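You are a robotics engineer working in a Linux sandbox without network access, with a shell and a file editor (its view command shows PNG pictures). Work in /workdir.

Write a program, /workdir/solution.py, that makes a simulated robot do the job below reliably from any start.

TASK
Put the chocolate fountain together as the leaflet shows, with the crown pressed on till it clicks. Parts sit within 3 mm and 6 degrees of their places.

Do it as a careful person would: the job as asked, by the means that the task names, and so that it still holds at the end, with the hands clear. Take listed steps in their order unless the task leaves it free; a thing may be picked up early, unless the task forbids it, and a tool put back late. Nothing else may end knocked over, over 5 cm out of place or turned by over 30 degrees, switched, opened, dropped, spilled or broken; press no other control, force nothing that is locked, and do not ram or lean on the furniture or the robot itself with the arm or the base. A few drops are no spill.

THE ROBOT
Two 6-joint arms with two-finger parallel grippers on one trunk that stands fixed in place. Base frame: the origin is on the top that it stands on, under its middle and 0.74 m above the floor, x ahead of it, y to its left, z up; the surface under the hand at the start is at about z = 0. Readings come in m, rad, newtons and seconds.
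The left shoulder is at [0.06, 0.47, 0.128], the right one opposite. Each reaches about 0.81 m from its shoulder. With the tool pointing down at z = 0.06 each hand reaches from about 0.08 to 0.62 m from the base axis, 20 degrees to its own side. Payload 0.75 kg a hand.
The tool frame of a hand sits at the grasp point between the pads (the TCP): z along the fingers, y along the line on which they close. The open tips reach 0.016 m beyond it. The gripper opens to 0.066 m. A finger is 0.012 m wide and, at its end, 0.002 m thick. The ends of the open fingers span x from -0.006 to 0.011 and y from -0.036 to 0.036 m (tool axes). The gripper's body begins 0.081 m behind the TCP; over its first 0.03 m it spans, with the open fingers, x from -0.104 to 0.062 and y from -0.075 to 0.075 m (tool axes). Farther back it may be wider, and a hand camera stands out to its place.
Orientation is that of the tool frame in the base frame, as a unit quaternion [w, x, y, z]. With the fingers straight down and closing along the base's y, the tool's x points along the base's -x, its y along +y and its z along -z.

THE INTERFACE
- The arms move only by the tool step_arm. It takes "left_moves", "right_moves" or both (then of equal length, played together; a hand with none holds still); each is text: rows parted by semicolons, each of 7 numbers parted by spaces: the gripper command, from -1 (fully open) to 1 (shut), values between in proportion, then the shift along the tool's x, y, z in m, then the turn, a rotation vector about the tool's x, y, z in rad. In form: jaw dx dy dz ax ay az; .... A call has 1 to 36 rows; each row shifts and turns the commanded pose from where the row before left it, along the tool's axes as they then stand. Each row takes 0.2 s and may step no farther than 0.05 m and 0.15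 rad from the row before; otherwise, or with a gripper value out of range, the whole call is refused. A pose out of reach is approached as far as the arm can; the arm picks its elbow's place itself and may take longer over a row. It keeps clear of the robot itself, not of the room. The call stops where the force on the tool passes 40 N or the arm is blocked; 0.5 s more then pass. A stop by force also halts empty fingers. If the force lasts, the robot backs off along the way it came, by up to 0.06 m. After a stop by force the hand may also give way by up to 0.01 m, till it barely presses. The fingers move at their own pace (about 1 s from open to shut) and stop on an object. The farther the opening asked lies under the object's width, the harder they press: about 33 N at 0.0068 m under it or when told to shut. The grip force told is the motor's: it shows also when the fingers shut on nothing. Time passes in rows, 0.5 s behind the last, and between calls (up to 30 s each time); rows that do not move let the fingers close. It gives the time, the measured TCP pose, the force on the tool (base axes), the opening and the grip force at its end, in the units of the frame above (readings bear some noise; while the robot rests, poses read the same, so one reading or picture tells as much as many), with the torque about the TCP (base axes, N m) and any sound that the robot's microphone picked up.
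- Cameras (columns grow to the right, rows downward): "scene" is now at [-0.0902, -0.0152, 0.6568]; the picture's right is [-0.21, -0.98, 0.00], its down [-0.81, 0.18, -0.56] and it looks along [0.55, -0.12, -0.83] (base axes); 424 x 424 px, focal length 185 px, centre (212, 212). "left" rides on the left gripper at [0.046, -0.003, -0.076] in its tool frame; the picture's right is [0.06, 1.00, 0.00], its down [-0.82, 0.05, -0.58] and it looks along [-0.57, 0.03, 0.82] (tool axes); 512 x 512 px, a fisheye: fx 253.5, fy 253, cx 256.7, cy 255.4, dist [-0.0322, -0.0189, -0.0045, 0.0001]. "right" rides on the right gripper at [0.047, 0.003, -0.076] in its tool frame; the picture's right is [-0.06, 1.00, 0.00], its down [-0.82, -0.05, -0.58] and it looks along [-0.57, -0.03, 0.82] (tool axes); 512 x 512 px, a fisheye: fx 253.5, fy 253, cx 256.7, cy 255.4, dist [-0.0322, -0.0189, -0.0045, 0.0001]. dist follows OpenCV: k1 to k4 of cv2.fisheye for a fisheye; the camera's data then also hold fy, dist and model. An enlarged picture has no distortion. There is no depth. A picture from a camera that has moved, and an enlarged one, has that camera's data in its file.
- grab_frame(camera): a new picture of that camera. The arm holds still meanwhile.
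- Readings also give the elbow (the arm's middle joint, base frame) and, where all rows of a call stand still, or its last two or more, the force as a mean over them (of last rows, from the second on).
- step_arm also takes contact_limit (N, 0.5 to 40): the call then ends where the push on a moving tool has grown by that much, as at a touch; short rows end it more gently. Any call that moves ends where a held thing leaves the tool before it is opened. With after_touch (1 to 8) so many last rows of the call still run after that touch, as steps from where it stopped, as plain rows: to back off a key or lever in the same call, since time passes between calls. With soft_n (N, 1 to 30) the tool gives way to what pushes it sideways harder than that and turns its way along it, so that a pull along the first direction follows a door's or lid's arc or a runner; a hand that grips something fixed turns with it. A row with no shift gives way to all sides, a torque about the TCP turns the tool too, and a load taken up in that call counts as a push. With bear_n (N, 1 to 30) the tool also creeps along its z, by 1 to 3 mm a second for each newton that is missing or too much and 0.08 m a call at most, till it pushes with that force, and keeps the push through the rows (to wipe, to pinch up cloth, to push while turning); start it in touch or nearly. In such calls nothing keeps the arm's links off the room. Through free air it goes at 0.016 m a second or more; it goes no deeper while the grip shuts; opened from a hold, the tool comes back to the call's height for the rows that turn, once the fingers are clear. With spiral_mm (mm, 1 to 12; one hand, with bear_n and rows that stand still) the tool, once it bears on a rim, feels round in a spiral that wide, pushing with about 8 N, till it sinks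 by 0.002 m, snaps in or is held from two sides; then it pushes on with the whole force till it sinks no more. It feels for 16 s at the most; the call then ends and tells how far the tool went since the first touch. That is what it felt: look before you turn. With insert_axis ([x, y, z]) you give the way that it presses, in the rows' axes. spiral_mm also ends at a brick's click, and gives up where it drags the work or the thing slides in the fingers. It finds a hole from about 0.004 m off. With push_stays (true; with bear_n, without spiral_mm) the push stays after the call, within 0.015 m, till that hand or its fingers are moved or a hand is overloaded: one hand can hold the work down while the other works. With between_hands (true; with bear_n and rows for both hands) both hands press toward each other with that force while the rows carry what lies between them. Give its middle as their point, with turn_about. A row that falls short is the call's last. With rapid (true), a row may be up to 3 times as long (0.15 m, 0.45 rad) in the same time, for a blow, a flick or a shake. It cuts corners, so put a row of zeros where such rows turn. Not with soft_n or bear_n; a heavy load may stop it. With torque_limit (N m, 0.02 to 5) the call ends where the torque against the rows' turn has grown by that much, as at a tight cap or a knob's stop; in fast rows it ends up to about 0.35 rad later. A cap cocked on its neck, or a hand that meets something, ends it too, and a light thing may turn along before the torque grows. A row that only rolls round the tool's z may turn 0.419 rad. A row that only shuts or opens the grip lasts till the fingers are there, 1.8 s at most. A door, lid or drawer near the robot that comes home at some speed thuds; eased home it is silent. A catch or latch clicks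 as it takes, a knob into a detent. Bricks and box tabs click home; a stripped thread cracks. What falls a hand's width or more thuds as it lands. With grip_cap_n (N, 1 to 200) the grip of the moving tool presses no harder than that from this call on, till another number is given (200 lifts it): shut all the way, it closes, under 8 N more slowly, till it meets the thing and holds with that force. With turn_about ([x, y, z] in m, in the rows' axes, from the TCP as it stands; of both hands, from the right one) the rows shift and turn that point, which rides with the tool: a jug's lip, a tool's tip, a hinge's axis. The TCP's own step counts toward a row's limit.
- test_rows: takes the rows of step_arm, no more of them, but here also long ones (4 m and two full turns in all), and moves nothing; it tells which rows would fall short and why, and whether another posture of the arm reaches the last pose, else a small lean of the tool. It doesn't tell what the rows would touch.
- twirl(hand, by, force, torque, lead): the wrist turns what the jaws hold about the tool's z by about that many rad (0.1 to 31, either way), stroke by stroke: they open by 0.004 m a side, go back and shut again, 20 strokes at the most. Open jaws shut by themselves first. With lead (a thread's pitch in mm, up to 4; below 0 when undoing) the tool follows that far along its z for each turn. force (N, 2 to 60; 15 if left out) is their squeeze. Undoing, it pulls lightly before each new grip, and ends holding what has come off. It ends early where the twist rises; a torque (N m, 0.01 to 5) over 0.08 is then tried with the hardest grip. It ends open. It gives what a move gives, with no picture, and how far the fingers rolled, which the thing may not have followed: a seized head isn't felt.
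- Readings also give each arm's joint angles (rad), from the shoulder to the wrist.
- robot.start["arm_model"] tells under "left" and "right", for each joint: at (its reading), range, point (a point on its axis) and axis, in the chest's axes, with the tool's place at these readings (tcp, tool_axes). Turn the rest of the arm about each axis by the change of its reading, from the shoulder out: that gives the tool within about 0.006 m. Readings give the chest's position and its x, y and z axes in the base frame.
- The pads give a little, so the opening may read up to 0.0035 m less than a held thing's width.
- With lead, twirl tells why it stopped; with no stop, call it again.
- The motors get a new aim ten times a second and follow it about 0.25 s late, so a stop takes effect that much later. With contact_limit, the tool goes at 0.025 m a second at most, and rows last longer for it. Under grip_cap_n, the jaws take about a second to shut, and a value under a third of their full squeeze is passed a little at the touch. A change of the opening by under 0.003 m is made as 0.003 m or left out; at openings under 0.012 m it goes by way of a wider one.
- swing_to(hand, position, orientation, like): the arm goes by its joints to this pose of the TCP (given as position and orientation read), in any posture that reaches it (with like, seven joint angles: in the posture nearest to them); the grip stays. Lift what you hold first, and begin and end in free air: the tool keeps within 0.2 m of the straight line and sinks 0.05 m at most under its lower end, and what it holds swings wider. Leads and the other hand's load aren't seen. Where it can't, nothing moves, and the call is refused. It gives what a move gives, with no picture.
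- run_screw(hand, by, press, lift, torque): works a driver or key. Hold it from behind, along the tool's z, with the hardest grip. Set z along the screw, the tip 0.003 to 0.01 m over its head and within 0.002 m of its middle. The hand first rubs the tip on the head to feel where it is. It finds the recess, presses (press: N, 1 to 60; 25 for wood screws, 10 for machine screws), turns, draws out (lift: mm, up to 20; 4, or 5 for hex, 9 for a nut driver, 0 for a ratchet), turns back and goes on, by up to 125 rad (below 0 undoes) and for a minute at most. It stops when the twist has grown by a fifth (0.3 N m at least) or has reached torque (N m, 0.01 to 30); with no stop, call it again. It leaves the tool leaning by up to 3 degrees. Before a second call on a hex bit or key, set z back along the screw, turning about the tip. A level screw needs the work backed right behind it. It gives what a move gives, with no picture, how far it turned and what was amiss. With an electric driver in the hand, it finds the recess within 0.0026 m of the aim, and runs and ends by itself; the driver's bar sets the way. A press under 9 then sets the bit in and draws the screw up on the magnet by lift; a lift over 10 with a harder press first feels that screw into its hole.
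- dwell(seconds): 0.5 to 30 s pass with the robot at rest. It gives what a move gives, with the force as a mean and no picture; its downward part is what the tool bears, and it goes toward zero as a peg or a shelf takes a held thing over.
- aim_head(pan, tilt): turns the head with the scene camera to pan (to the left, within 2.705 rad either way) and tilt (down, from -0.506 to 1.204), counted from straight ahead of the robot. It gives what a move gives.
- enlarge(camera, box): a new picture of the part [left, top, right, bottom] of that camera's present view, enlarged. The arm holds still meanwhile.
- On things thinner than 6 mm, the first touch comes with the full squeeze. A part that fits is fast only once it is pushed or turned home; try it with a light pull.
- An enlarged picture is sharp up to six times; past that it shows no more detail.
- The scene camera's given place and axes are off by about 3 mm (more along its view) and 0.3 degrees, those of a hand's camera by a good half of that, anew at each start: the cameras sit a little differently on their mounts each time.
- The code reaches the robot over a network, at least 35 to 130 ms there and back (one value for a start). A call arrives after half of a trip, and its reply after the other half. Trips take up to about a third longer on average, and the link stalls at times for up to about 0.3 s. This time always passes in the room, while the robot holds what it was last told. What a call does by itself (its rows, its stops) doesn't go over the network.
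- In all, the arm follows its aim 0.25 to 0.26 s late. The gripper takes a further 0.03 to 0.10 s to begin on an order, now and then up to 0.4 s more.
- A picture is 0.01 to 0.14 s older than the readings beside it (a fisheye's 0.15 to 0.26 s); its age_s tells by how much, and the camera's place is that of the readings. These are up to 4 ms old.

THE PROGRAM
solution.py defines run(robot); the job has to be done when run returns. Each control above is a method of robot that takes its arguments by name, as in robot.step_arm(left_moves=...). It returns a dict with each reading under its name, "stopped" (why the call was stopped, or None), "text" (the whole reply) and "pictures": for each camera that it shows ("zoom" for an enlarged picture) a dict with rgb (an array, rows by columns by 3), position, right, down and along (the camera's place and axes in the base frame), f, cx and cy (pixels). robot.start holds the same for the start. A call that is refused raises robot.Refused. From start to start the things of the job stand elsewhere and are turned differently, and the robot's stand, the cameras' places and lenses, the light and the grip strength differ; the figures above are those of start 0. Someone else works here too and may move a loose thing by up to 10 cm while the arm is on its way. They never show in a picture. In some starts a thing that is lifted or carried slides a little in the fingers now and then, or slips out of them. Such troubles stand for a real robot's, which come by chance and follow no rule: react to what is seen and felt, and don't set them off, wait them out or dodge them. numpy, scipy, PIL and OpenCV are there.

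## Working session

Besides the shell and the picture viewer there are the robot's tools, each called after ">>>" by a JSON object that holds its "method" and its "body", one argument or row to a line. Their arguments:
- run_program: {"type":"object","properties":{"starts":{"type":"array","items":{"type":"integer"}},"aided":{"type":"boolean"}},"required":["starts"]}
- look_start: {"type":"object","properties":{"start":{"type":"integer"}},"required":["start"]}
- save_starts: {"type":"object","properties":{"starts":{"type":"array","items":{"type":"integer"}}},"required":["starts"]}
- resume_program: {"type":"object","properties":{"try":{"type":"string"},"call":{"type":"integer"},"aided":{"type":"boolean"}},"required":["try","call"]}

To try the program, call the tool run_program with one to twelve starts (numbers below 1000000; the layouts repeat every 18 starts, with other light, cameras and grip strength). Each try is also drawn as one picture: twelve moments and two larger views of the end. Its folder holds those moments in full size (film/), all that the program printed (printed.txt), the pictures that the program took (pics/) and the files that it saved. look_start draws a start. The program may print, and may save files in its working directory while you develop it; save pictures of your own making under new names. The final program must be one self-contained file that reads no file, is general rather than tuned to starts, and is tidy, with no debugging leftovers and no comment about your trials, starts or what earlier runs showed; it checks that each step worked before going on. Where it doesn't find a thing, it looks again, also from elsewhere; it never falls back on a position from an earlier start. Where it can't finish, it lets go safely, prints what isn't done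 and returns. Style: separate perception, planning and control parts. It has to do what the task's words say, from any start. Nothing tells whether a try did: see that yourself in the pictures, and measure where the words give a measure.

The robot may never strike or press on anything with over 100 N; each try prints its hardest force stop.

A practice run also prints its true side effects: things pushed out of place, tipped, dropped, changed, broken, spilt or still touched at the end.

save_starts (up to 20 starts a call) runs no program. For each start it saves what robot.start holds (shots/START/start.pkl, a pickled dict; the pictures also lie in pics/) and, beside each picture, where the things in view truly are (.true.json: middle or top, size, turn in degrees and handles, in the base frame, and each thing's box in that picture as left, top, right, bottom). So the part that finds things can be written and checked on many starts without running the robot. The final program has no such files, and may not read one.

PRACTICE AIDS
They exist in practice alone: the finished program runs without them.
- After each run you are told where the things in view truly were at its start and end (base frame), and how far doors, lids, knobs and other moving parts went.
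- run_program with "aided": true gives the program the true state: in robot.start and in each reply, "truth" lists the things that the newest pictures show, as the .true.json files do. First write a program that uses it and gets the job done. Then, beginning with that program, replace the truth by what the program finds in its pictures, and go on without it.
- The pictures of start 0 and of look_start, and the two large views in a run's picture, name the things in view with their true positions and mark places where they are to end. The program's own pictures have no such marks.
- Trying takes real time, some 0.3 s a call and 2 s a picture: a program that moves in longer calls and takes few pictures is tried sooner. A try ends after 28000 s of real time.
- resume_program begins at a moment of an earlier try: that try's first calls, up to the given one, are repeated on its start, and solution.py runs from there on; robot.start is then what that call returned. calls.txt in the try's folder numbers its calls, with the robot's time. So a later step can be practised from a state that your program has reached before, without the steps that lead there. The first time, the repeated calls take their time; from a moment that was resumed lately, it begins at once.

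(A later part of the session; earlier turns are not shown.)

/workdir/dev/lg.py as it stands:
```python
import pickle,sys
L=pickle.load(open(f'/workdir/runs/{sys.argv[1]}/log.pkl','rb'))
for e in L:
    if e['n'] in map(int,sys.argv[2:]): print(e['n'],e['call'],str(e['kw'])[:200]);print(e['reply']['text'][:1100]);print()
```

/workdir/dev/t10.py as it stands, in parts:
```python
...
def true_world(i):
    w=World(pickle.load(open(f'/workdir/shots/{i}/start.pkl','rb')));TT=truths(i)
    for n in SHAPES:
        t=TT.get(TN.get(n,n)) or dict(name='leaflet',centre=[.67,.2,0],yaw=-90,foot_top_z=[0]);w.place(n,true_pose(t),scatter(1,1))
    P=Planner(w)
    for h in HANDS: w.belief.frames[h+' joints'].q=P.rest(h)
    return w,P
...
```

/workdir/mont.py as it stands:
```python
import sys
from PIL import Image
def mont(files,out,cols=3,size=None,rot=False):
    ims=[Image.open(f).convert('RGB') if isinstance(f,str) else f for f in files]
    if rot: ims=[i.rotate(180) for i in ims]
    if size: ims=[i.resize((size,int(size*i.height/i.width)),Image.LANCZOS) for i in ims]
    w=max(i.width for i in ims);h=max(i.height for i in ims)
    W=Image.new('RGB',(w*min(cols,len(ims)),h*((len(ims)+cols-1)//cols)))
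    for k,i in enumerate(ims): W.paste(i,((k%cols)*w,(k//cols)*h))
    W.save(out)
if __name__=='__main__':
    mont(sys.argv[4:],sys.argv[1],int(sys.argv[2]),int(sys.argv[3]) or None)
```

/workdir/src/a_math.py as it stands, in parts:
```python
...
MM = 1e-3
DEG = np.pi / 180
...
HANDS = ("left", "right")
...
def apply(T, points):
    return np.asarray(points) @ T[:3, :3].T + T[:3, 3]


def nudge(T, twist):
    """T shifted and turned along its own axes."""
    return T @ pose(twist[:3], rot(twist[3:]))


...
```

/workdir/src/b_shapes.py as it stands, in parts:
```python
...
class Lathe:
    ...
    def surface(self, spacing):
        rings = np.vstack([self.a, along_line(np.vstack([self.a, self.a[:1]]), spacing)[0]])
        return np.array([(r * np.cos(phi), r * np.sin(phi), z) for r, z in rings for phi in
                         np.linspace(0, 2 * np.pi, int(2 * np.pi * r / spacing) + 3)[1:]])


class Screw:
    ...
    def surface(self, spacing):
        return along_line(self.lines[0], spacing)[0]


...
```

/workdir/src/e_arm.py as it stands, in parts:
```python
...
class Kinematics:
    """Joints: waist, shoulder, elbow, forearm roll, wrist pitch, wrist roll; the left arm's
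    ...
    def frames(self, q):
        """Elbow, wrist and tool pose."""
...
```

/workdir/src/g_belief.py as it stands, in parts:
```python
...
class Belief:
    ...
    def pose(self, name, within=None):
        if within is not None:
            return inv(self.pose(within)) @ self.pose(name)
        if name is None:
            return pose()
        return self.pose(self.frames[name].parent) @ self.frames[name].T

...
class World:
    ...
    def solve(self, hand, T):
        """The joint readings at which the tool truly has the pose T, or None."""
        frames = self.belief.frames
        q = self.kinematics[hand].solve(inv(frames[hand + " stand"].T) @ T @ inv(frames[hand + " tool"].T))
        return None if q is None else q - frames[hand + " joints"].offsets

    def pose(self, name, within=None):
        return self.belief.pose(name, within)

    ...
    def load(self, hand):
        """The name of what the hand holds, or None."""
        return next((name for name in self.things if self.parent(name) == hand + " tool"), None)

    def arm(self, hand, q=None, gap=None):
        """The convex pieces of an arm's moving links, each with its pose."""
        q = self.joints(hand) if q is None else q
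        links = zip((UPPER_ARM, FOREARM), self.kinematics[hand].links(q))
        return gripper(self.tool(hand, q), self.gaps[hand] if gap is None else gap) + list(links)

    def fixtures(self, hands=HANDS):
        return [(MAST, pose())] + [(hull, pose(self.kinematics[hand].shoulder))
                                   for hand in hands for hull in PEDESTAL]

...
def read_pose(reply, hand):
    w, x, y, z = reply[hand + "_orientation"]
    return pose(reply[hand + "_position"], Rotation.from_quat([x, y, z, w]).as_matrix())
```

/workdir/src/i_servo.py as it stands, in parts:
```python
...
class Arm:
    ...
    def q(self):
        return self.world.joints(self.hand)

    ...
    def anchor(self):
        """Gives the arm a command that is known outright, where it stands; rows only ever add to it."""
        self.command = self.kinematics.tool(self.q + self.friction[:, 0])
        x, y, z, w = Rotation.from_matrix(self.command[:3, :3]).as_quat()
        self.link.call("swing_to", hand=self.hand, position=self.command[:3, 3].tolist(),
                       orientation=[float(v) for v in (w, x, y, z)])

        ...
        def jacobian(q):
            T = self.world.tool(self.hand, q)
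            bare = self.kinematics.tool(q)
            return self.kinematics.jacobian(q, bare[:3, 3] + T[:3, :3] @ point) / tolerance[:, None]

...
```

```bash
cd /workdir && awk -F'[][]' '$2>=225' runs/012_start2/trace.txt | cut -c1-200 | head -40; echo; awk -F'[][]' '$2>=244' runs/012_start5/trace.txt | grep -v "fit .* \(auger\|base\|basin\)"| cut -c1-200 | head -90
```

```text
[225]       fit left tower  sup 0.70 len 1535 share 0.90 surprise 1.4 scale 2.3 [-0.19  0.03  0.49  0.02 -0.01  0.02]
[225]       fit left basin  sup 0.44 len 1170 share 0.36 surprise 0.3 scale 2.2 [-0.    0.02  0.   -0.02 -0.   -0.  ]
[225]       fit left base  sup 0.18 len 100 share 0.07 surprise 0.7 scale 2.2 [-0.03 -0.13 -0.05 -0.01 -0.    0.02]
[225] RESULT tower [-1.04  0.    0.67] lean 0.1 [0.077, 0.243] [0.207, -0.015, 0.16] 0
[225] == fetch large tier Grasp(hand='right', tips=25, width=53, tilt=0.7853981633974483, fetch=np.float64(2.792526803190927), fit=np.float64(1.5707963267948966)) t 415
[227]     move left 1 dq [  61.6   -72.99   41.5    44.64   -6.74 -107.64] miss [ 0.05 -1.07  0.75 -0.39  0.2  -0.36] [-4.51 -2.89 -0.9 ] F [-0.1, -1.3, -2.7]
[228]     jaw right 0.066 0.0659 0.0
[229]     move right 1 dq [-29.71  28.06  -7.72  -7.92  53.07 -86.21] miss [-0.16 -0.02 -0.02  0.41 -0.01 -0.43] [0.4  0.83 0.72] F [-0.6, -0.2, -0.3]
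[230]       fit right large tier  sup 0.77 len 710 share 1.00 surprise 1.5 scale 0.7 [-0.14  1.18 -2.54 -0.16 -0.37 -0.08]
[231]     move right 2 dq [ 4.57  0.51  7.06  2.2  -8.75 -0.81] miss [ 0.09  0.29 -0.28  0.19 -0.03 -0.18] [ 0.62  1.66 -0.53] F [-1.2, -0.5, -0.1]
[232]       fit right large tier  sup 0.73 len 890 share 1.00 surprise 0.8 scale 1.0 [-0.22 -0.05  0.23 -0.22 -0.13 -0.03]
[233]     move right 2 dq [ 3.52  0.78  4.78  2.37 -6.39 -0.93] miss [ 0.01  0.26 -0.24  0.21  0.02 -0.07] [ 0.64  1.32 -0.38] F [0.3, 1.1, -1.8]
[234]     move right 1 dq [ 0.    0.    0.   -0.3   0.33 -0.13] miss [ 0.03 -0.01 -0.01 -0.26 -0.01 -0.06] [ 0.15 -0.63 -0.26] F [2.9, 1.0, -0.9]
[235]       fit right large tier  sup 0.66 len 1000 share 0.95 surprise 1.3 scale 1.2 [ 0.94  0.44 -0.29 -0.08 -0.14  0.03]
[236]     move right 1 dq [ 0.28 -0.19  0.    0.   -0.43  0.3 ] miss [ 0.12 -0.13  0.11  0.04  0.01  0.12] [-0.98  0.08  0.43] F [0.5, 0.3, -2.5]
[237]     jaw right 0 0.0517 33.0
[238]     move right 2 dq [ 0.   -5.43 -2.03 -0.93  5.98  4.56] miss [ 0.12 -0.1  -0.18 -0.14  0.21 -0.08] [0.03 0.26 1.12] F [1.0, 1.0, -1.9]
[239]       fit right large tier  sup 0.68 len 1265 share 0.90 surprise 0.4 scale 1.7 [-0.09  0.83 -0.03 -0.14 -0.31  0.  ]
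[239]     hold [ 0.6  -0.71  0.17] [ 0.07  0.25 -0.07] gap 0.0517
[239] == carry large tier  t 440
[240] STOPPED stopped in row 5 (right hand): the held thing left the tool; the commanded pose is now the measured one
[240]     move right 4 dq [ 27.61 -12.74 -30.94 -14.38 -27.14 107.81] miss [-27.37   3.22  21.11  14.69  43.06 -96.18] [  -5.2  -205.42 -136.11] F [-0.8, -1.1, -0.4]
[240] EXC ~~~~~~~^^
[240] END t 444 cpu 108

[244]     move right 2 dq [ 0.03 -6.96 -2.26 -1.3   7.54  5.48] miss [ 0.04 -0.08 -0.17 -0.27 -0.01 -0.23] [ 0.87 -0.48  0.27] F [1.9, -0.3, -1.0]
[245]       fit right large tier  sup 0.62 len 1890 share 0.88 surprise 0.5 scale 3.1 [-1.15  0.76  0.6   0.39  0.37 -0.  ]
[245]     hold [-0.2   0.18  1.24] [-0.01 -0.11  0.01] gap 0.0517
[245] == carry large tier  t 495
[247]     move right 2 dq [ 41.34 -10.85 -36.66 -11.85 -25.5  112.41] miss [ 0.19  0.3   0.16 -0.06  0.49  0.33] [-1.78  0.15 -4.41] F [0.9, 0.4, -2.4]
[248]       fit right large tier  sup 0.67 len 2010 share 0.88 surprise 0.2 scale 3.0 [-0.24  0.   -0.18  0.3   0.6  -0.  ]
[248]     hold [0.07 0.24 1.23] [-0.11 -0.77  0.11] gap 0.0517
[249]     jaw left 0.066 0.0658 0.0
[251]     move left 2 dq [-105.31   52.03  -18.53   38.17  -31.97  -60.04] miss [ 0.31  1.22 -0.18 -0.07  0.08  0.16] [ 2.76 -1.01 -9.76] F [0.8, 2.7, -1.8]
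[251] == insert large tier  t 521
[252]       fit right large tier  sup 0.66 len 1980 share 0.88 surprise 0.1 scale 3.1 [ 0.01  0.03 -0.02 -0.02 -0.01 -0.  ]
[252]     hold [0.06 0.22 1.26] [-0.11 -0.75  0.11] gap 0.0517
[253]       fit scene large tier  sup 0.68 len 1370 share 0.48 surprise 1.8 scale 2.5 [ 1.66  1.27 -2.56 -0.35 -0.31 -0.05]
[253]       fit scene tower  sup 0.67 len 710 share 0.44 surprise 0.4 scale 2.1 [0.04 0.02 0.02 0.   0.   0.  ]
[254]       fit left large tier  sup 0.70 len 1600 share 0.92 surprise 0.9 scale 1.2 [-0.52 -0.53  1.39  0.31 -0.16  0.02]
[254]       fit left tower  sup 0.69 len 870 share 1.00 surprise 1.1 scale 1.0 [ 0.44  0.32 -0.61  0.03  0.03  0.03]
[254]   OBS large tier off [ -2.02   0.63 161.56  -0.58   0.93   0.26] sd [0.37 0.36 0.41 0.17 0.19 0.69]
[255]     move right 1 dq [ 0.78 -0.81  0.   -2.19 -1.25  2.78] miss [ 0.23  0.04 -0.08  0.    0.17 -0.07] [-1.72  0.73 -0.06] F [0.0, 0.4, -1.2]
[256]       fit right large tier  sup 0.69 len 1805 share 0.84 surprise 0.1 scale 3.7 [ 0.05 -0.02  0.06  0.05 -0.03  0.  ]
[256]     hold [0.14 0.2  1.09] [-0.07 -0.66  0.07] gap 0.0517
[257]       fit scene large tier  sup 0.64 len 1495 share 0.49 surprise 1.5 scale 2.7 [ 0.34  0.34 -0.87 -0.21 -0.02  0.  ]
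[257]       fit scene tower  sup 0.67 len 620 share 0.42 surprise 0.3 scale 2.2 [ 0.   -0.03  0.01 -0.    0.    0.  ]
[258]       fit left large tier  sup 0.65 len 2930 share 0.95 surprise 1.3 scale 2.1 [ 0.16 -0.14  0.5   0.11  0.03 -0.01]
[258]       fit left tower  sup 0.84 len 185 share 1.00 surprise 0.9 scale 1.8 [ 0.21 -0.11 -0.26 -0.    0.04  0.01]
[258]   OBS large tier off [ -2.49   0.65 167.49  -0.06   0.08  -1.21] sd [0.28 0.25 0.24 0.14 0.17 0.69]
[258]   LOWER from [ -2.49   0.65 167.49  -0.06   0.08  -1.21]
[259]     move right 1 dq [-0.44  0.    4.24  1.71 -3.84 -2.79] miss [ 0.05 -0.05  0.77 -0.07 -0.43  0.11] [-0.47 -0.9  -4.58] F [0.5, 0.0, -2.5]
[260]     move right 1 dq [ 0.    0.    3.53  1.4  -3.76 -1.99] miss [ 0.04  0.02 -0.2   0.22  0.25 -0.22] [-0.88  0.55  0.99] F [1.2, 0.3, -1.0]
[261]     move right 1 dq [-0.6   0.9   3.4   2.91 -3.   -4.56] miss [-0.14  0.09  0.25 -0.08 -0.28 -0.2 ] [ 1.37 -0.7  -2.02] F [-0.3, -0.8, -3.5]
[262]     move right 1 dq [ 0.    0.74  3.19  2.67 -3.29 -3.35] miss [ 0.03  0.05 -0.17  0.03 -0.23  0.12] [0.8  1.03 1.33] F [-0.2, -0.6, -0.6]
[262]   LOWERED large tier 80.0 True [ 0.64  1.38 81.36  0.29 -0.1   0.08]
[263]       fit right large tier  sup 0.67 len 1440 share 0.67 surprise 0.1 scale 3.6 [ 0.05 -0.   -0.03 -0.04 -0.06  0.  ]
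[263]       fit right tower  sup 0.71 len 505 share 0.18 surprise 0.7 scale 3.3 [-0.64 -0.23 -0.19  0.09  0.12 -0.01]
[263]     hold [0.16 0.19 1.16] [-0.07 -0.55  0.07] gap 0.0517
[264]       fit scene large tier  sup 0.71 len 875 share 0.28 surprise 2.3 scale 2.6 [ 0.35  0.23  0.09 -0.13  0.22 -0.01]
[264]       fit scene tower  sup 0.64 len 530 share 0.21 surprise 1.1 scale 2.5 [-0.03 -0.1   0.   -0.04 -0.03 -0.01]
[265]       fit left tower  sup 0.72 len 1735 share 0.66 surprise 1.1 scale 3.4 [ 0.05 -0.14 -0.11 -0.12 -0.03  0.04]
[265]       fit left large tier  sup 0.68 len 1450 share 0.71 surprise 1.9 scale 3.6 [ 0.24 -0.1  -0.16  0.06  0.25 -0.06]
[265]   OBS large tier off [ 1.    1.19 81.44  0.42  0.11  0.22] sd [0.2  0.15 0.13 0.13 0.15 0.69]
[266]     move right 1 dq [ 0.    0.    0.   -0.14  0.52 -0.42] miss [ 0.13 -0.03 -0.11 -0.11  0.46  0.34] [-1.65 -0.12  0.07] F [-2.2, -2.3, -4.3]
[267]     move right 1 dq [-0.47  0.22  0.    1.07  0.   -1.89] miss [-0.02  0.09 -0.04  0.25  0.1  -0.42] [-0.31  0.37 -0.3 ] F [-1.9, -1.5, -2.1]
[267]   LOWER from [-0.54  0.62 79.73 -0.01  0.03  1.85]
[268]     move right 1 dq [ 1.91  0.    3.96 -2.77 -6.59  5.51] miss [-0.23 -0.09  0.09  0.23 -0.31 -0.47] [ 1.68 -0.49  0.78] F [1.1, 0.3, -1.5]
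[269]     move right 1 dq [-1.    1.91  2.03  6.27 -1.08 -8.79] miss [ 0.09  0.03 -0.27 -0.01  0.17  0.18] [-0.34  1.06  1.37] F [1.3, 2.2, -2.2]
[269]   LOWERED large tier 40.0 True [-0.55  1.26 41.4   0.13  0.09  0.06]
[270]       fit right large tier  sup 0.63 len 1390 share 0.65 surprise 0.4 scale 3.6 [-0.05 -0.01 -0.1   0.05 -0.17  0.  ]
[270]       fit right tower  sup 0.57 len 565 share 0.22 surprise 0.5 scale 3.6 [-0.38 -0.43 -0.35  0.01  0.03 -0.01]
[270]     hold [0.14 0.19 1.13] [-0.04 -0.53  0.04] gap 0.0517
[271]       fit scene tower  sup 0.62 len 895 share 0.34 surprise 0.7 scale 2.5 [ 0.04 -0.01 -0.02  0.   -0.04 -0.01]
[271]       fit scene large tier  sup 0.54 len 805 share 0.27 surprise 1.9 scale 2.5 [ 0.54  0.15  0.01  0.    0.02 -0.02]
[272]       fit left large tier  sup 0.66 len 1750 share 0.62 surprise 2.1 scale 3.2 [ 0.46  0.   -0.3   0.    0.14 -0.04]
[272]       fit left tower  sup 0.66 len 760 share 0.32 surprise 1.5 scale 3.2 [ 0.21 -0.18 -0.16 -0.07 -0.03  0.02]
[272]   OBS large tier off [-0.23  0.93 41.32  0.1   0.14  0.13] sd [0.19 0.15 0.14 0.13 0.15 0.7 ]
[273]     move right 1 dq [ 0.    0.    0.   -0.46  0.14  0.24] miss [ 0.22 -0.04 -0.15 -0.85  0.24  0.61] [-0.79 -0.1   0.13] F [-0.7, -0.2, -3.7]
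[274]     move right 1 dq [-0.25  0.17  0.    0.74  0.   -0.63] miss [ 0.18 -0.17  0.1   0.18 -0.19  0.05] [-1.17  0.6   1.01] F [-1.5, 0.1, -1.4]
[275]     move right 1 dq [-0.13  0.12  0.   -0.2   0.    0.09] miss [-0.03  0.16 -0.05  0.59  0.08 -0.36] [-0.45  0.82 -0.36] F [0.0, 1.5, -0.5]
[276]     move right 1 dq [ 0.   -0.13  0.   -0.55  0.    0.31] miss [ 0.03 -0.17  0.03 -0.47 -0.3   0.56] [ 0.98 -0.32  1.08] F [0.0, -0.2, -1.7]
[277]     move right 1 dq [ 0.    0.15  0.    0.38  0.25 -0.48] miss [-0.01  0.18 -0.08  0.05 -0.06 -0.08] [ 0.45  0.52 -0.66] F [-0.8, -0.1, -1.6]
[278]       fit right large tier  sup 0.65 len 1305 share 0.62 surprise 0.4 scale 3.8 [ 0.2  -0.2   0.08  0.05 -0.16  0.  ]
[278]       fit right tower  sup 0.60 len 515 share 0.20 surprise 0.5 scale 3.8 [-0.06 -0.14  0.23  0.03  0.04 -0.  ]
[278]     hold [0.27 0.22 0.81] [ 0.01 -0.47 -0.01] gap 0.0517
[279]       fit scene tower  sup 0.60 len 905 share 0.34 surprise 0.7 scale 2.5 [ 0.02 -0.01 -0.01 -0.   -0.03 -0.01]
[279]       fit scene large tier  sup 0.55 len 810 share 0.28 surprise 2.6 scale 2.5 [ 0.45  0.44  0.03  0.06  0.07 -0.  ]
[280]       fit left large tier  sup 0.66 len 1810 share 0.64 surprise 2.1 scale 3.2 [ 0.35  0.07 -0.17 -0.04  0.19 -0.06]
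[280]       fit left tower  sup 0.65 len 755 share 0.31 surprise 1.4 scale 3.2 [ 0.11 -0.13 -0.14 -0.06 -0.02  0.02]
[280]   OBS large tier off [ 0.36  0.09 39.05 -0.33  0.15  0.35] sd [0.19 0.14 0.13 0.12 0.14 0.7 ]
[280]   LOWER from [ 0.36  0.09 39.05 -0.33  0.15  0.35]
[281]     move right 1 dq [ 0.    1.49  2.98  4.97 -3.8  -5.74] miss [ 0.22 -1.02 -0.66  0.24 -0.27  0.25] [ 0.59  3.18 12.73] F [-2.3, -4.4, 5.9]
[281]   LOWERED large tier -3.0 False [ 0.77  3.75 30.88  1.65 -0.82  0.17]
[282]       fit right large tier  sup 0.10 len 1355 share 0.64 surprise 1.3 scale 3.6 [ 0.63 -0.72 -0.33 -0.11 -0.23 -0.  ]
[282]       fit right large tier LEAP sup 0.33 len 1330 share 0.73 surprise 1.6 scale 3.6 [ 4.54 -1.61  1.65 -7.17 -9.89 -0.  ]
[282]       fit right tower  sup 0.54 len 200 share 0.09 surprise 1.3 scale 3.7 [ 1.09  1.08 -0.35  0.    0.08 -0.  ]
[282] EXC ,self.step.on)
[282] END t 577 cpu 128
```

```bash
cd /workdir && python mont.py pics/m.png 3 520 runs/012_start5/o_0278_right.jpg runs/012_start5/o_0280_left.jpg runs/012_start5/o_0282_right.jpg runs/012_start2/o_0235_right.jpg runs/012_start2/o_0239_right.jpg runs/012_start0/o_0270_scene.jpg; ls runs/012_start5/film runs/012_start0/o_027*
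```

```text
runs/012_start0/o_0270_scene.jpg
runs/012_start0/o_0271_left.jpg
runs/012_start0/o_0275_right.jpg
runs/012_start0/o_0276_scene.jpg
runs/012_start0/o_0277_left.jpg

runs/012_start5/film:
00_0s.png
01_27s.png
02_68s.png
03_97s.png
04_118s.png
05_157s.png
06_189s.png
07_239s.png
08_280s.png
09_351s.png
10_417s.png
11_505s.png
```

View /workdir/pics/m.png

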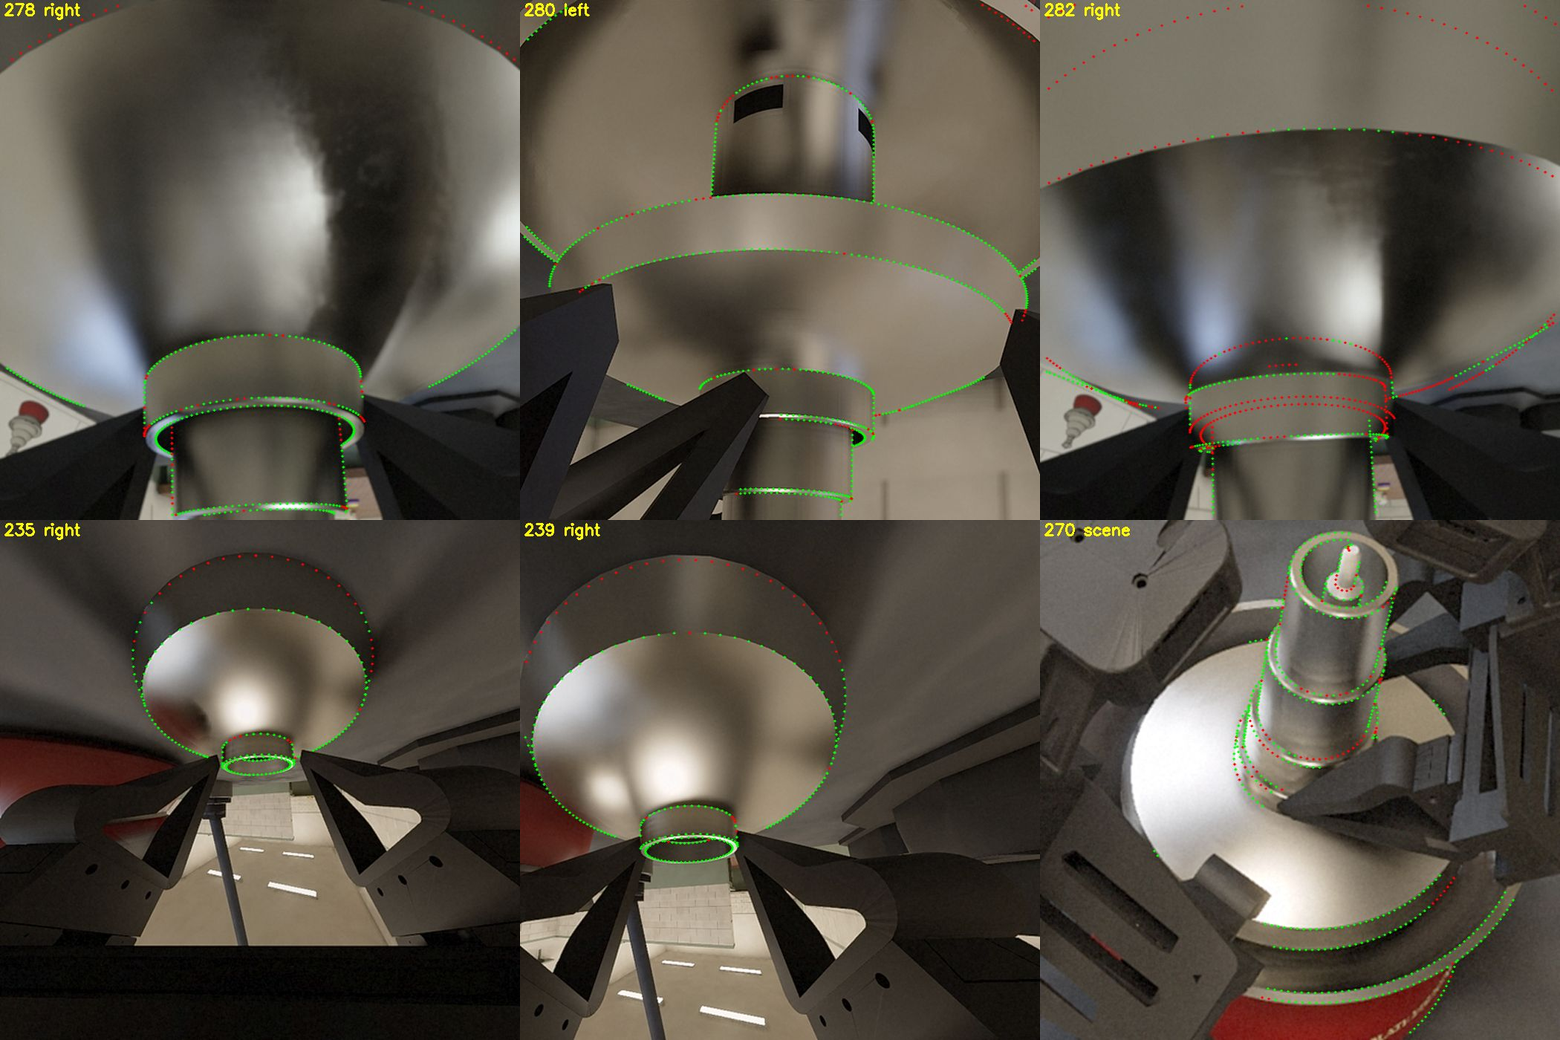

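```bash
cd /workdir && ls runs/012_start0/o_0[5-7]* | tr '\n' ' ' | sed 's/runs.012_start0.//g'; python mont.py pics/m.png 4 400 $(for n in 0597 0599 0603 0605 0635 0637 0702 0704; do ls runs/012_start0/o_${n}_*; done); cat > dev/tr.py <<'E'
import pickle,sys
L=pickle.load(open(f'/workdir/runs/{sys.argv[1]}/log.pkl','rb'));last=None
for e in L:
    for t in e['reply'].get('truth',[]):
        if t['name']==sys.argv[2]:
            s=(t['centre'],t['foot_top_z'],t.get('tilt'))
            if s!=last and int(sys.argv[3])<=e['n']<=int(sys.argv[4]): print(e['n'],e['call'],s,t.get('yaw'))
            last=s
E
python dev/tr.py 012_start0 crown 550 710; python dev/tr.py 012_start0 tower 205 710
```

```text
o_0500_left.jpg o_0501_scene.jpg o_0502_right.jpg o_0508_left.jpg o_0509_scene.jpg o_0510_right.jpg o_0517_left.jpg o_0518_scene.jpg o_0519_right.jpg o_0521_left.jpg o_0522_scene.jpg o_0523_right.jpg o_0529_left.jpg o_0530_scene.jpg o_0531_right.jpg o_0537_left.jpg o_0538_scene.jpg o_0539_right.jpg o_0545_left.jpg o_0546_scene.jpg o_0547_right.jpg o_0553_left.jpg o_0554_scene.jpg o_0555_right.jpg o_0557_left.jpg o_0558_scene.jpg o_0559_right.jpg o_0561_left.jpg o_0562_scene.jpg o_0563_right.jpg o_0566_left.jpg o_0567_scene.jpg o_0568_right.jpg o_0574_left.jpg o_0575_scene.jpg o_0576_right.jpg o_0582_left.jpg o_0583_scene.jpg o_0584_right.jpg o_0590_left.jpg o_0591_scene.jpg o_0592_right.jpg o_0597_left.jpg o_0598_scene.jpg o_0599_right.jpg o_0603_left.jpg o_0604_scene.jpg o_0605_right.jpg o_0609_left.jpg o_0615_left.jpg o_0621_left.jpg o_0629_left.jpg o_0632_left.jpg o_0635_left.jpg o_0636_scene.jpg o_0637_right.jpg o_0643_left.jpg o_0644_scene.jpg o_0645_right.jpg o_0651_left.jpg o_0652_scene.jpg o_0653_right.jpg o_0658_left.jpg o_0659_scene.jpg o_0660_right.jpg o_0662_left.jpg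 o_0663_scene.jpg o_0664_right.jpg o_0666_left.jpg o_0667_scene.jpg o_0668_right.jpg o_0672_left.jpg o_0673_scene.jpg o_0674_right.jpg o_0676_left.jpg o_0677_scene.jpg o_0678_right.jpg o_0680_left.jpg o_0681_scene.jpg o_0682_right.jpg o_0685_left.jpg o_0686_scene.jpg o_0687_right.jpg o_0689_left.jpg o_0690_scene.jpg o_0691_right.jpg o_0693_left.jpg o_0694_scene.jpg o_0695_right.jpg o_0697_left.jpg o_0698_scene.jpg o_0699_right.jpg o_0701_left.jpg o_0702_scene.jpg o_0703_right.jpg 550 step_arm ([0.238, -0.085, 0.259], [0.247, 0.27], 1) -144.0
551 step_arm ([0.236, -0.083, 0.256], [0.244, 0.268], 1) -144.0
554 enlarge ([0.236, -0.083, 0.256], [0.245, 0.268], 1) -144.0
556 step_arm ([0.236, -0.083, 0.249], [0.235, 0.263], 5) -145.0
557 enlarge ([0.235, -0.083, 0.249], [0.235, 0.264], 5) -145.0
558 enlarge ([0.235, -0.082, 0.249], [0.235, 0.264], 5) -145.0
560 step_arm ([0.238, -0.084, 0.259], [0.248, 0.27], 0) -142.0
563 enlarge ([0.238, -0.084, 0.259], [0.247, 0.27], 0) -142.0
564 step_arm ([0.238, -0.082, 0.254], [0.243, 0.266], 1) -141.0
565 step_arm ([0.237, -0.084, 0.257], [0.246, 0.268], 0) -142.0
568 enlarge ([0.237, -0.084, 0.257], [0.246, 0.269], 0) -142.0
569 step_arm ([0.236, -0.083, 0.259], [0.247, 0.27], 1) -142.0
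570 step_arm ([0.237, -0.084, 0.259], [0.248, 0.27], 0) -142.0
571 step_arm ([0.236, -0.085, 0.258], [0.247, 0.27], 1) -142.0
572 step_arm ([0.238, -0.084, 0.257], [0.246, 0.268], 1) -142.0
573 step_arm ([0.238, -0.084, 0.257], [0.246, 0.269], 1) -142.0
575 enlarge ([0.238, -0.084, 0.257], [0.246, 0.269], 0) -142.0
577 step_arm ([0.235, -0.084, 0.258], [0.246, 0.27], 1) -142.0
578 step_arm ([0.238, -0.085, 0.258], [0.247, 0.269], 0) -142.0
579 step_arm ([0.236, -0.085, 0.258], [0.247, 0.27], 1) -142.0
580 step_arm ([0.237, -0.085, 0.258], [0.247, 0.27], 1) -141.0
581 step_arm ([0.236, -0.085, 0.257], [0.246, 0.269], 1) -142.0
585 step_arm ([0.238, -0.084, 0.256], [0.245, 0.268], 1) -142.0
586 step_arm ([0.236, -0.084, 0.257], [0.245, 0.269], 1) -142.0
587 step_arm ([0.236, -0.085, 0.258], [0.246, 0.269], 1) -142.0
588 step_arm ([0.237, -0.084, 0.257], [0.246, 0.268], 1) -142.0
589 step_arm ([0.237, -0.084, 0.257], [0.246, 0.269], 1) -141.0
592 enlarge ([0.237, -0.084, 0.258], [0.246, 0.269], 1) -141.0
593 step_arm ([0.236, -0.084, 0.259], [0.247, 0.27], 1) -142.0
594 step_arm ([0.237, -0.084, 0.257], [0.245, 0.268], 1) -142.0
595 step_arm ([0.236, -0.084, 0.257], [0.245, 0.269], 1) -142.0
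596 step_arm ([0.237, -0.085, 0.248], [0.235, 0.261], 3) -142.0
600 step_arm ([0.237, -0.085, 0.249], [0.236, 0.262], 3) -142.0
601 step_arm ([0.236, -0.082, 0.247], [0.236, 0.258], 0) -139.0
630 step_arm ([0.247, -0.101, 0.25], [0.233, 0.266], 8) -138.0
631 step_arm ([0.247, -0.1, 0.25], [0.233, 0.267], 9) -138.0
633 step_arm ([0.248, -0.101, 0.25], [0.233, 0.268], 9) -138.0
634 step_arm ([0.247, -0.1, 0.25], [0.233, 0.268], 10) -139.0
638 step_arm ([0.24, -0.098, 0.249], [0.235, 0.263], 6) -149.0
639 step_arm ([0.235, -0.093, 0.25], [0.235, 0.265], 7) -154.0
640 step_arm ([0.245, -0.085, 0.246], [0.211, 0.281], 42) -148.0
641 step_arm ([0.245, -0.085, 0.246], [0.211, 0.28], 42) -148.0
646 step_arm ([0.244, -0.085, 0.246], [0.213, 0.28], 39) -148.0
647 step_arm ([0.244, -0.085, 0.247], [0.213, 0.28], 39) -148.0
661 step_arm ([0.244, -0.085, 0.247], [0.214, 0.28], 38) -148.0
678 enlarge ([0.244, -0.085, 0.247], [0.214, 0.279], 37) -148.0
688 step_arm ([0.244, -0.084, 0.247], [0.215, 0.279], 35) -149.0
690 enlarge ([0.244, -0.084, 0.247], [0.216, 0.279], 35) -149.0
692 step_arm ([0.244, -0.085, 0.247], [0.216, 0.279], 35) -149.0
700 step_arm ([0.244, -0.085, 0.248], [0.216, 0.279], 34) -150.0
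703 enlarge ([0.244, -0.085, 0.247], [0.216, 0.279], 34) -150.0
704 step_arm ([0.244, -0.085, 0.247], [0.216, 0.278], 34) -150.0
205 step_arm ([0.235, -0.082, 0.16], [0.077, 0.243], 0) -50.0
209 step_arm ([0.235, -0.081, 0.16], [0.077, 0.243], 0) -49.0
267 step_arm ([0.236, -0.082, 0.16], [0.077, 0.243], 0) -50.0
325 step_arm ([0.235, -0.081, 0.16], [0.077, 0.243], 0) -50.0
400 step_arm ([0.236, -0.082, 0.16], [0.077, 0.243], 0) -49.0
401 step_arm ([0.235, -0.081, 0.16], [0.077, 0.243], 0) -49.0
402 step_arm ([0.236, -0.081, 0.16], [0.077, 0.244], 1) -49.0
406 step_arm ([0.236, -0.081, 0.16], [0.077, 0.243], 0) -49.0
433 step_arm ([0.239, -0.089, 0.162], [0.076, 0.248], 6) -49.0
440 step_arm ([0.238, -0.088, 0.162], [0.076, 0.247], 4) -48.0
441 step_arm ([0.236, -0.082, 0.16], [0.077, 0.243], 0) -48.0
442 step_arm ([0.236, -0.083, 0.16], [0.077, 0.243], 0) -48.0
513 step_arm ([0.236, -0.082, 0.16], [0.077, 0.243], 0) -48.0
514 step_arm ([0.236, -0.083, 0.16], [0.077, 0.243], 0) -48.0
516 step_arm ([0.235, -0.082, 0.16], [0.077, 0.243], 0) -48.0
518 enlarge ([0.235, -0.082, 0.16], [0.077, 0.243], 1) -48.0
520 step_arm ([0.236, -0.083, 0.16], [0.077, 0.243], 0) -48.0
556 step_arm ([0.236, -0.082, 0.16], [0.077, 0.243], 0) -48.0
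560 step_arm ([0.236, -0.083, 0.16], [0.077, 0.244], 0) -48.0
564 step_arm ([0.236, -0.083, 0.16], [0.077, 0.243], 0) -48.0
596 step_arm ([0.236, -0.083, 0.16], [0.077, 0.244], 1) -48.0
599 enlarge ([0.236, -0.083, 0.16], [0.077, 0.244], 0) -48.0
600 step_arm ([0.236, -0.083, 0.16], [0.077, 0.244], 1) -48.0
601 step_arm ([0.236, -0.083, 0.16], [0.077, 0.243], 0) -48.0
630 step_arm ([0.241, -0.092, 0.163], [0.076, 0.249], 7) -48.0
631 step_arm ([0.241, -0.091, 0.163], [0.076, 0.249], 7) -48.0
633 step_arm ([0.241, -0.092, 0.163], [0.076, 0.249], 8) -48.0
634 step_arm ([0.241, -0.091, 0.163], [0.076, 0.249], 7) -48.0
638 step_arm ([0.237, -0.089, 0.162], [0.076, 0.248], 6) -50.0
639 step_arm ([0.235, -0.087, 0.161], [0.076, 0.247], 4) -50.0
640 step_arm ([0.235, -0.082, 0.16], [0.077, 0.243], 0) -50.0
688 step_arm ([0.235, -0.081, 0.16], [0.077, 0.243], 0) -50.0
692 step_arm ([0.235, -0.082, 0.16], [0.077, 0.243], 0) -50.0ls: cannot access 'runs/012_start0/o_0704_*': No such file or directory
```

View /workdir/pics/m.png

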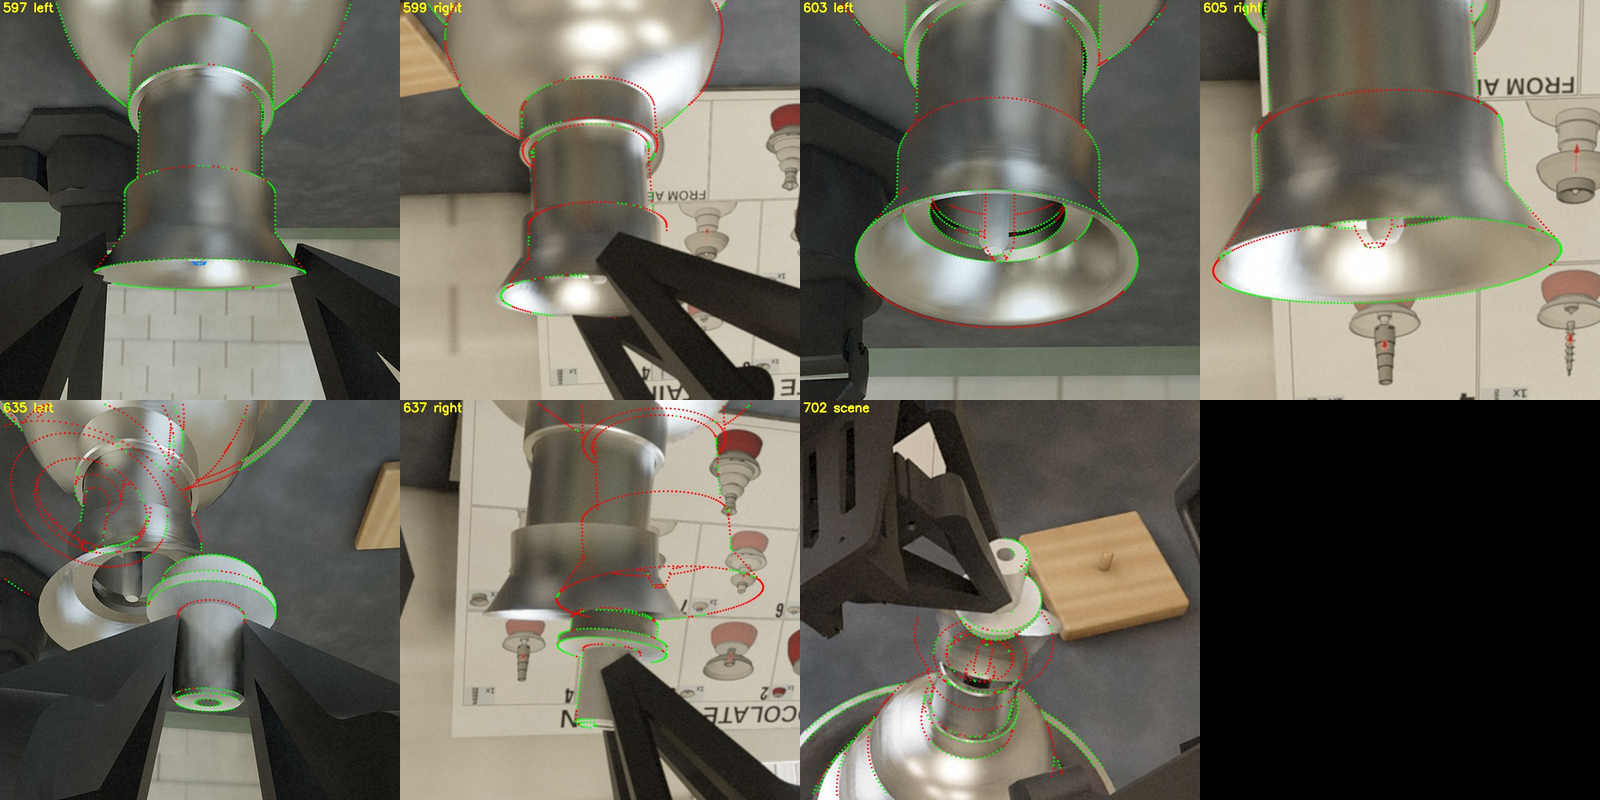

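```bash
cd /workdir && cat > dev/sag.py <<'E'
from lib import *
def moves(run):
    L=pickle.load(open(f'/workdir/runs/{run}/log.pkl','rb'));S=pickle.load(open('/workdir/shots/0/start.pkl','rb'))
    st=sorted(glob.glob(f'/workdir/runs/{run}/state_*.pkl'));d=pickle.load(open(st[0],'rb'))
    K={h:Kinematics(h,S) for h in HANDS}
    for h in HANDS: vars(K[h]).update(d['kin'][h])
    cmd={};q={};out=[];held={h:0 for h in HANDS}
    for e in L:
        r=e['reply']
        if e['call']=='swing_to':
            h=e['kw']['hand'];w,x,y,z=e['kw']['orientation'];cmd[h]=pose(e['kw']['position'],Rotation.from_quat([x,y,z,w]).as_matrix())
        if e['call']=='step_arm':
            for h in HANDS:
                if h+'_moves' in e['kw']:
                    rows=np.array([[float(v) for v in s.split()] for s in e['kw'][h+'_moves'].split(';')]);C=[]
                    for row in rows: cmd[h]=nudge(cmd[h],row[1:]);C.append(cmd[h])
                    if r['stopped']: cmd[h]=read_pose(r,h)
                    elif len(C)>=5 and np.abs(rows[-2,1:]).max()<1e-5 and 'out of reach' not in r['text']:
                        qn=K[h].solve(read_pose(r,h));pull=K[h].solve(C[-2]);fin=K[h].solve(C[-1])
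                        out.append(dict(run=run,n=e['n'],h=h,q=qn,q0=q[h],pull=pull,fin=fin,way=np.sign(np.round(pull-fin,4)),jaw=rows[-1,0],F=r[h+'_ft_force'],K=K[h],rows=len(rows)))
        for h in HANDS:
            if h+'_position' in r: q[h]=K[h].solve(read_pose(r,h))
    return out
def feats(K,q):
    el,wr,T=K.frames(q);J=K.jacobian(q);out=[]
    for p,upto in ((el,2),(wr,3),(T[:3,3]-.13*T[:3,2],6),(T[:3,3],6)):
        g=-K.jacobian(q,p)[2].copy();g[upto:]=0;out.append(g)
    return np.array(out)
if __name__=='__main__':
    M=[m for r in sys.argv[1:] for m in moves(r)]
    for j in range(6):
        print('joint',j)
        for key in sorted({(m['run'],m['h']) for m in M}):
            D=[m for m in M if (m['run'],m['h'])==key and abs(m['q'][j]-m['q0'][j])>1.5*DEG and m['way'][j]!=0 and np.linalg.norm(m['F'])<9]
            y=np.array([(m['pull'][j]-m['q'][j])/DEG for m in D]);w=np.array([m['way'][j] for m in D])
            g=np.array([feats(m['K'],m['q'])[:,j]@[1.5,1.0,1.2,0] for m in D]);ld=np.array([feats(m['K'],m['q'])[3,j]*(m['jaw']>.99) for m in D])
            A0=np.c_[w*0+1,w];c0=np.linalg.lstsq(A0,y,rcond=None)[0];A=np.c_[w*0+1,w,g,w*abs(g),ld];c=np.linalg.lstsq(A,y,rcond=1e-3)[0]
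            print('  ',key,len(D),'plain',c0,'%.2f'%np.std(y-A0@c0),'| full',c,'%.2f'%np.std(y-A@c),'g %.2f..%.2f'%(g.min(),g.max()))
E
cd dev && python sag.py 012_start0 012_start2 012_start5
```

```text
joint 0
   ('012_start0', 'left') 9 plain [0.69 1.27] 1.63 | full [0.69 1.27 0.   0.   0.  ] 1.63 g 0.00..0.00
   ('012_start0', 'right') 25 plain [0.25 0.24] 0.25 | full [0.25 0.24 0.   0.   0.  ] 0.25 g 0.00..0.00
   ('012_start2', 'left') 9 plain [0.06 0.25] 0.20 | full [0.06 0.25 0.   0.   0.  ] 0.20 g 0.00..0.00
   ('012_start2', 'right') 14 plain [-0.01  0.2 ] 0.10 | full [-0.01  0.2   0.    0.    0.  ] 0.10 g 0.00..0.00
   ('012_start5', 'left') 6 plain [0.03 0.35] 0.19 | full [0.03 0.35 0.   0.   0.  ] 0.19 g 0.00..0.00
   ('012_start5', 'right') 13 plain [-0.06  0.27] 0.11 | full [-0.06  0.27  0.    0.    0.  ] 0.11 g 0.00..0.00
joint 1
   ('012_start0', 'left') 23 plain [1.14 0.3 ] 2.40 | full [ 5.6   0.56 -6.47  0.17  5.26] 1.73 g 0.26..1.54
   ('012_start0', 'right') 31 plain [-0.58  0.49] 0.37 | full [-0.08  0.24 -0.72  0.45  0.05] 0.20 g 0.13..1.51
   ('012_start2', 'left') 9 plain [-0.65  0.35] 0.34 | full [-0.32  0.16 -0.67  0.52 -0.62] 0.08 g 0.11..1.19
   ('012_start2', 'right') 12 plain [-0.74  0.58] 0.24 | full [ 0.28  1.1  -0.88 -0.51 -1.13] 0.13 g 0.63..1.14
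   ('012_start5', 'left') 7 plain [-0.99  0.55] 0.53 | full [ 1.23  1.53 -1.65 -0.49 -0.5 ] 0.07 g 0.11..1.60
   ('012_start5', 'right') 16 plain [-0.78  0.46] 0.41 | full [ 0.16  0.39 -1.01  0.2  -0.77] 0.14 g 0.13..1.56
joint 2
   ('012_start0', 'left') 25 plain [2.2  0.33] 1.90 | full [-8.15  1.11 15.5  -1.53  1.62] 1.30 g 0.45..0.72
   ('012_start0', 'right') 61 plain [-0.7   0.41] 0.26 | full [ 0.29  0.46 -1.57 -0.04  0.07] 0.21 g 0.35..0.72
   ('012_start2', 'left') 11 plain [-0.62  0.49] 0.15 | full [-0.14 -0.52 -0.73  1.59 -0.06] 0.12 g 0.53..0.67
   ('012_start2', 'right') 25 plain [-0.4   0.38] 0.22 | full [ 0.31  0.52 -1.33 -0.18  0.44] 0.21 g 0.41..0.72
   ('012_start5', 'left') 15 plain [-0.97  0.47] 0.23 | full [-1.23  1.26  0.67 -1.07 -0.71] 0.18 g 0.65..0.72
   ('012_start5', 'right') 27 plain [-0.56  0.43] 0.25 | full [-0.29  0.57 -0.44 -0.23  0.05] 0.25 g 0.36..0.71
joint 3
   ('012_start0', 'left') 17 plain [1.89 1.81] 3.06 | full [  1.85   1.69  -9.82  -3.05 -27.03] 2.79 g -0.04..0.03
   ('012_start0', 'right') 42 plain [-0.07  0.19] 0.32 | full [-0.1   0.02 -1.79  4.06 -3.09] 0.29 g -0.03..0.05
   ('012_start2', 'left') 9 plain [-0.08  0.17] 0.25 | full [-0.1  -0.18 -2.59 18.08 -2.09] 0.14 g -0.03..0.02
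   ('012_start2', 'right') 21 plain [0.29 0.25] 0.24 | full [-0.01  0.36 -9.47 -6.13 -3.55] 0.17 g -0.04..0.01
   ('012_start5', 'left') 4 plain [-0.06  0.05] 0.13 | full [ 0.04 -0.03 -4.98  5.   -0.38] 0.00 g 0.00..0.04
   ('012_start5', 'right') 22 plain [0.07 0.24] 0.16 | full [-0.08  0.29 -3.57 -2.2  -2.88] 0.10 g -0.04..0.05
joint 4
   ('012_start0', 'left') 27 plain [-2.68 -0.09] 1.75 | full [ -1.98  -0.29 -17.15   2.1   -5.13] 1.59 g -0.03..0.05
   ('012_start0', 'right') 64 plain [-0.05  0.26] 0.20 | full [ 0.02  0.23 -1.9  -0.91 -0.94] 0.17 g -0.05..0.06
   ('012_start2', 'left') 14 plain [-0.06  0.05] 0.19 | full [ 0.22  0.15 -7.93 -3.83 -2.28] 0.16 g 0.01..0.04
   ('012_start2', 'right') 27 plain [-0.23  0.28] 0.22 | full [-0.15 -0.42 -1.   13.69 -1.1 ] 0.13 g -0.05..0.06
   ('012_start5', 'left') 14 plain [-0.09  0.14] 0.18 | full [-0.33  0.    4.7   3.15  0.12] 0.17 g 0.03..0.06
   ('012_start5', 'right') 28 plain [-0.04  0.16] 0.28 | full [ 0.03  0.23 -5.32 -1.68  1.31] 0.24 g -0.05..0.06
joint 5
   ('012_start0', 'left') 23 plain [-0.94  1.88] 3.73 | full [-0.94  1.88 -0.    0.   -0.  ] 3.73 g -0.00..0.00
   ('012_start0', 'right') 49 plain [0.21 0.15] 0.38 | full [ 0.21  0.15 -0.    0.    0.  ] 0.38 g -0.00..0.00
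   ('012_start2', 'left') 10 plain [0.15 0.12] 0.31 | full [0.15 0.12 0.   0.   0.  ] 0.31 g -0.00..0.00
   ('012_start2', 'right') 23 plain [-0.17  0.31] 0.26 | full [-0.17  0.31  0.   -0.    0.  ] 0.26 g -0.00..0.00
   ('012_start5', 'left') 6 plain [-0.1   0.19] 0.31 | full [-0.1   0.19  0.    0.    0.  ] 0.31 g -0.00..0.00
   ('012_start5', 'right') 23 plain [-0.01  0.28] 0.20 | full [-0.01  0.28  0.    0.    0.  ] 0.20 g -0.00..0.00
```

```bash
cd /workdir
cat > dev/t11.py <<'E'
from lib import *
from t10 import true_world,setq
w,P=true_world(0)
L=pickle.load(open('/workdir/runs/012_start0/log.pkl','rb'))
for n in (416,418,428,626):
    r=L[n-1]['reply'];h='left';q=w.kinematics[h].solve(read_pose(r,h));print(n,q/DEG)
    pieces=w.arm(h,q);fix=w.fixtures([h])[1:]
    for (a,Ta),na in zip(pieces,'f1 f2 rail wrist dummy cam upper fore'.split()):
        out=[]
        for b,Tb in fix+[pieces[-2],pieces[-1]]:
            out.append(np.linalg.norm(apply(Ta,a.surface(6*MM))[:,None]-apply(Tb,b.surface(8*MM))[None],axis=2).min()/MM)
        print('   ',na,np.round(out))
print([ (e['n'],[l[:150] for l in e['reply']['text'].split('\n') if 'reach' in l]) for r in ('0','2','5') for e in pickle.load(open(f'/workdir/runs/012_start{r}/log.pkl','rb')) if 'reach' in e['reply']['text']][::3])
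S=[e['cams']['zoom'] for e in L if e['call']=='enlarge' and e['kw']['camera']=='scene']
print(np.array([s['position'] for s in S])[::8]*1e3); print(np.array([s['along'] for s in S])[::8]*1e3)
E
cd dev && python t11.py
```

```text
416 [ -77.64  -15.86  150.98   37.24   62.43 -128.36]
    f1 [48. 44. 61. 76.]
    f2 [117. 137. 154.  70.]
    rail [85. 25. 45. 35.]
    wrist [102.  69.  91.   1.]
    dummy [147.  80.  99.  19.]
    cam [ 85.  89. 114.  60.]
    upper [66.  1.  0.  1.]
    fore [173.  83.   1.   0.]
418 [ -73.2   -11.87  153.73   42.42   55.1  -131.12]
    f1 [35. 45. 65. 71.]
    f2 [117. 138. 159.  74.]
    rail [62. 26. 47. 35.]
    wrist [83. 69. 92.  1.]
    dummy [128.  80.  99.  19.]
    cam [ 71.  89. 117.  61.]
    upper [68.  1.  0.  1.]
    fore [150.  69.   1.   0.]
428 [ -73.05  -11.59  153.94   42.66   54.78 -131.37]
    f1 [34. 45. 65. 71.]
    f2 [116. 138. 159.  75.]
    rail [61. 25. 47. 35.]
    wrist [81. 68. 91.  1.]
    dummy [126.  80.  98.  19.]
    cam [ 70.  88. 117.  61.]
    upper [69.  1.  0.  1.]
    fore [148.  68.   1.   0.]
626 [ -43.63   -7.11  148.72   59.85   30.83 -100.06]
    f1 [115. 130. 150.  73.]
    f2 [164. 186. 220.  96.]
    rail [117. 110. 127.  45.]
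    wrist [129.  94. 108.   1.]
    dummy [186. 160. 182.  29.]
    cam [110. 125. 161.  66.]
    upper [71.  1.  0.  1.]
    fore [163.  90.   1.   0.]
[(418, ["left hand out of reach, approached as far as the arm can: row 6 (row 6: the arm would meet the robot's body; short by 0.005 m and 0.0 rad)"]), (421, ["left hand out of reach, approached as far as the arm can: row 1 (row 1: the arm would meet the robot's body; short by 0.004 m and 0.017 rad)"]), (425, ["left hand out of reach, approached as far as the arm can: row 1 (row 1: the arm would meet the robot's body; short by 0.004 m and 0.0 rad)"]), (428, ["left hand out of reach, approached as far as the arm can: row 1 (row 1: the arm would meet the robot's body; short by 0.004 m and 0.017 rad)"])]
[[-93.6   0.1 651.3]
 [-93.6   0.1 651.3]
 [-93.6   0.1 651.3]
 [-93.6   0.1 651.3]
 [-93.6   0.1 651.3]
 [-93.6   0.1 651.3]
 [-93.6   0.1 651.3]
 [-93.6   0.1 651.3]
 [-93.6   0.1 651.3]
 [-93.7   0.1 651.3]
 [-93.6   0.1 651.3]
 [-93.6   0.1 651.3]
 [-93.6   0.1 651.3]]
[[ 495.7    0.5 -868.5]
 [ 495.7    0.5 -868.5]
 [ 495.7    0.5 -868.5]
 [ 495.7    0.5 -868.5]
 [ 495.7    0.5 -868.5]
 [ 495.8    0.5 -868.5]
 [ 495.7    0.5 -868.5]
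 [ 495.7    0.5 -868.5]
 [ 495.7    0.5 -868.5]
 [ 495.8    0.5 -868.4]
 [ 495.7    0.5 -868.5]
 [ 495.8    0.5 -868.5]
 [ 495.7    0.5 -868.5]]
```

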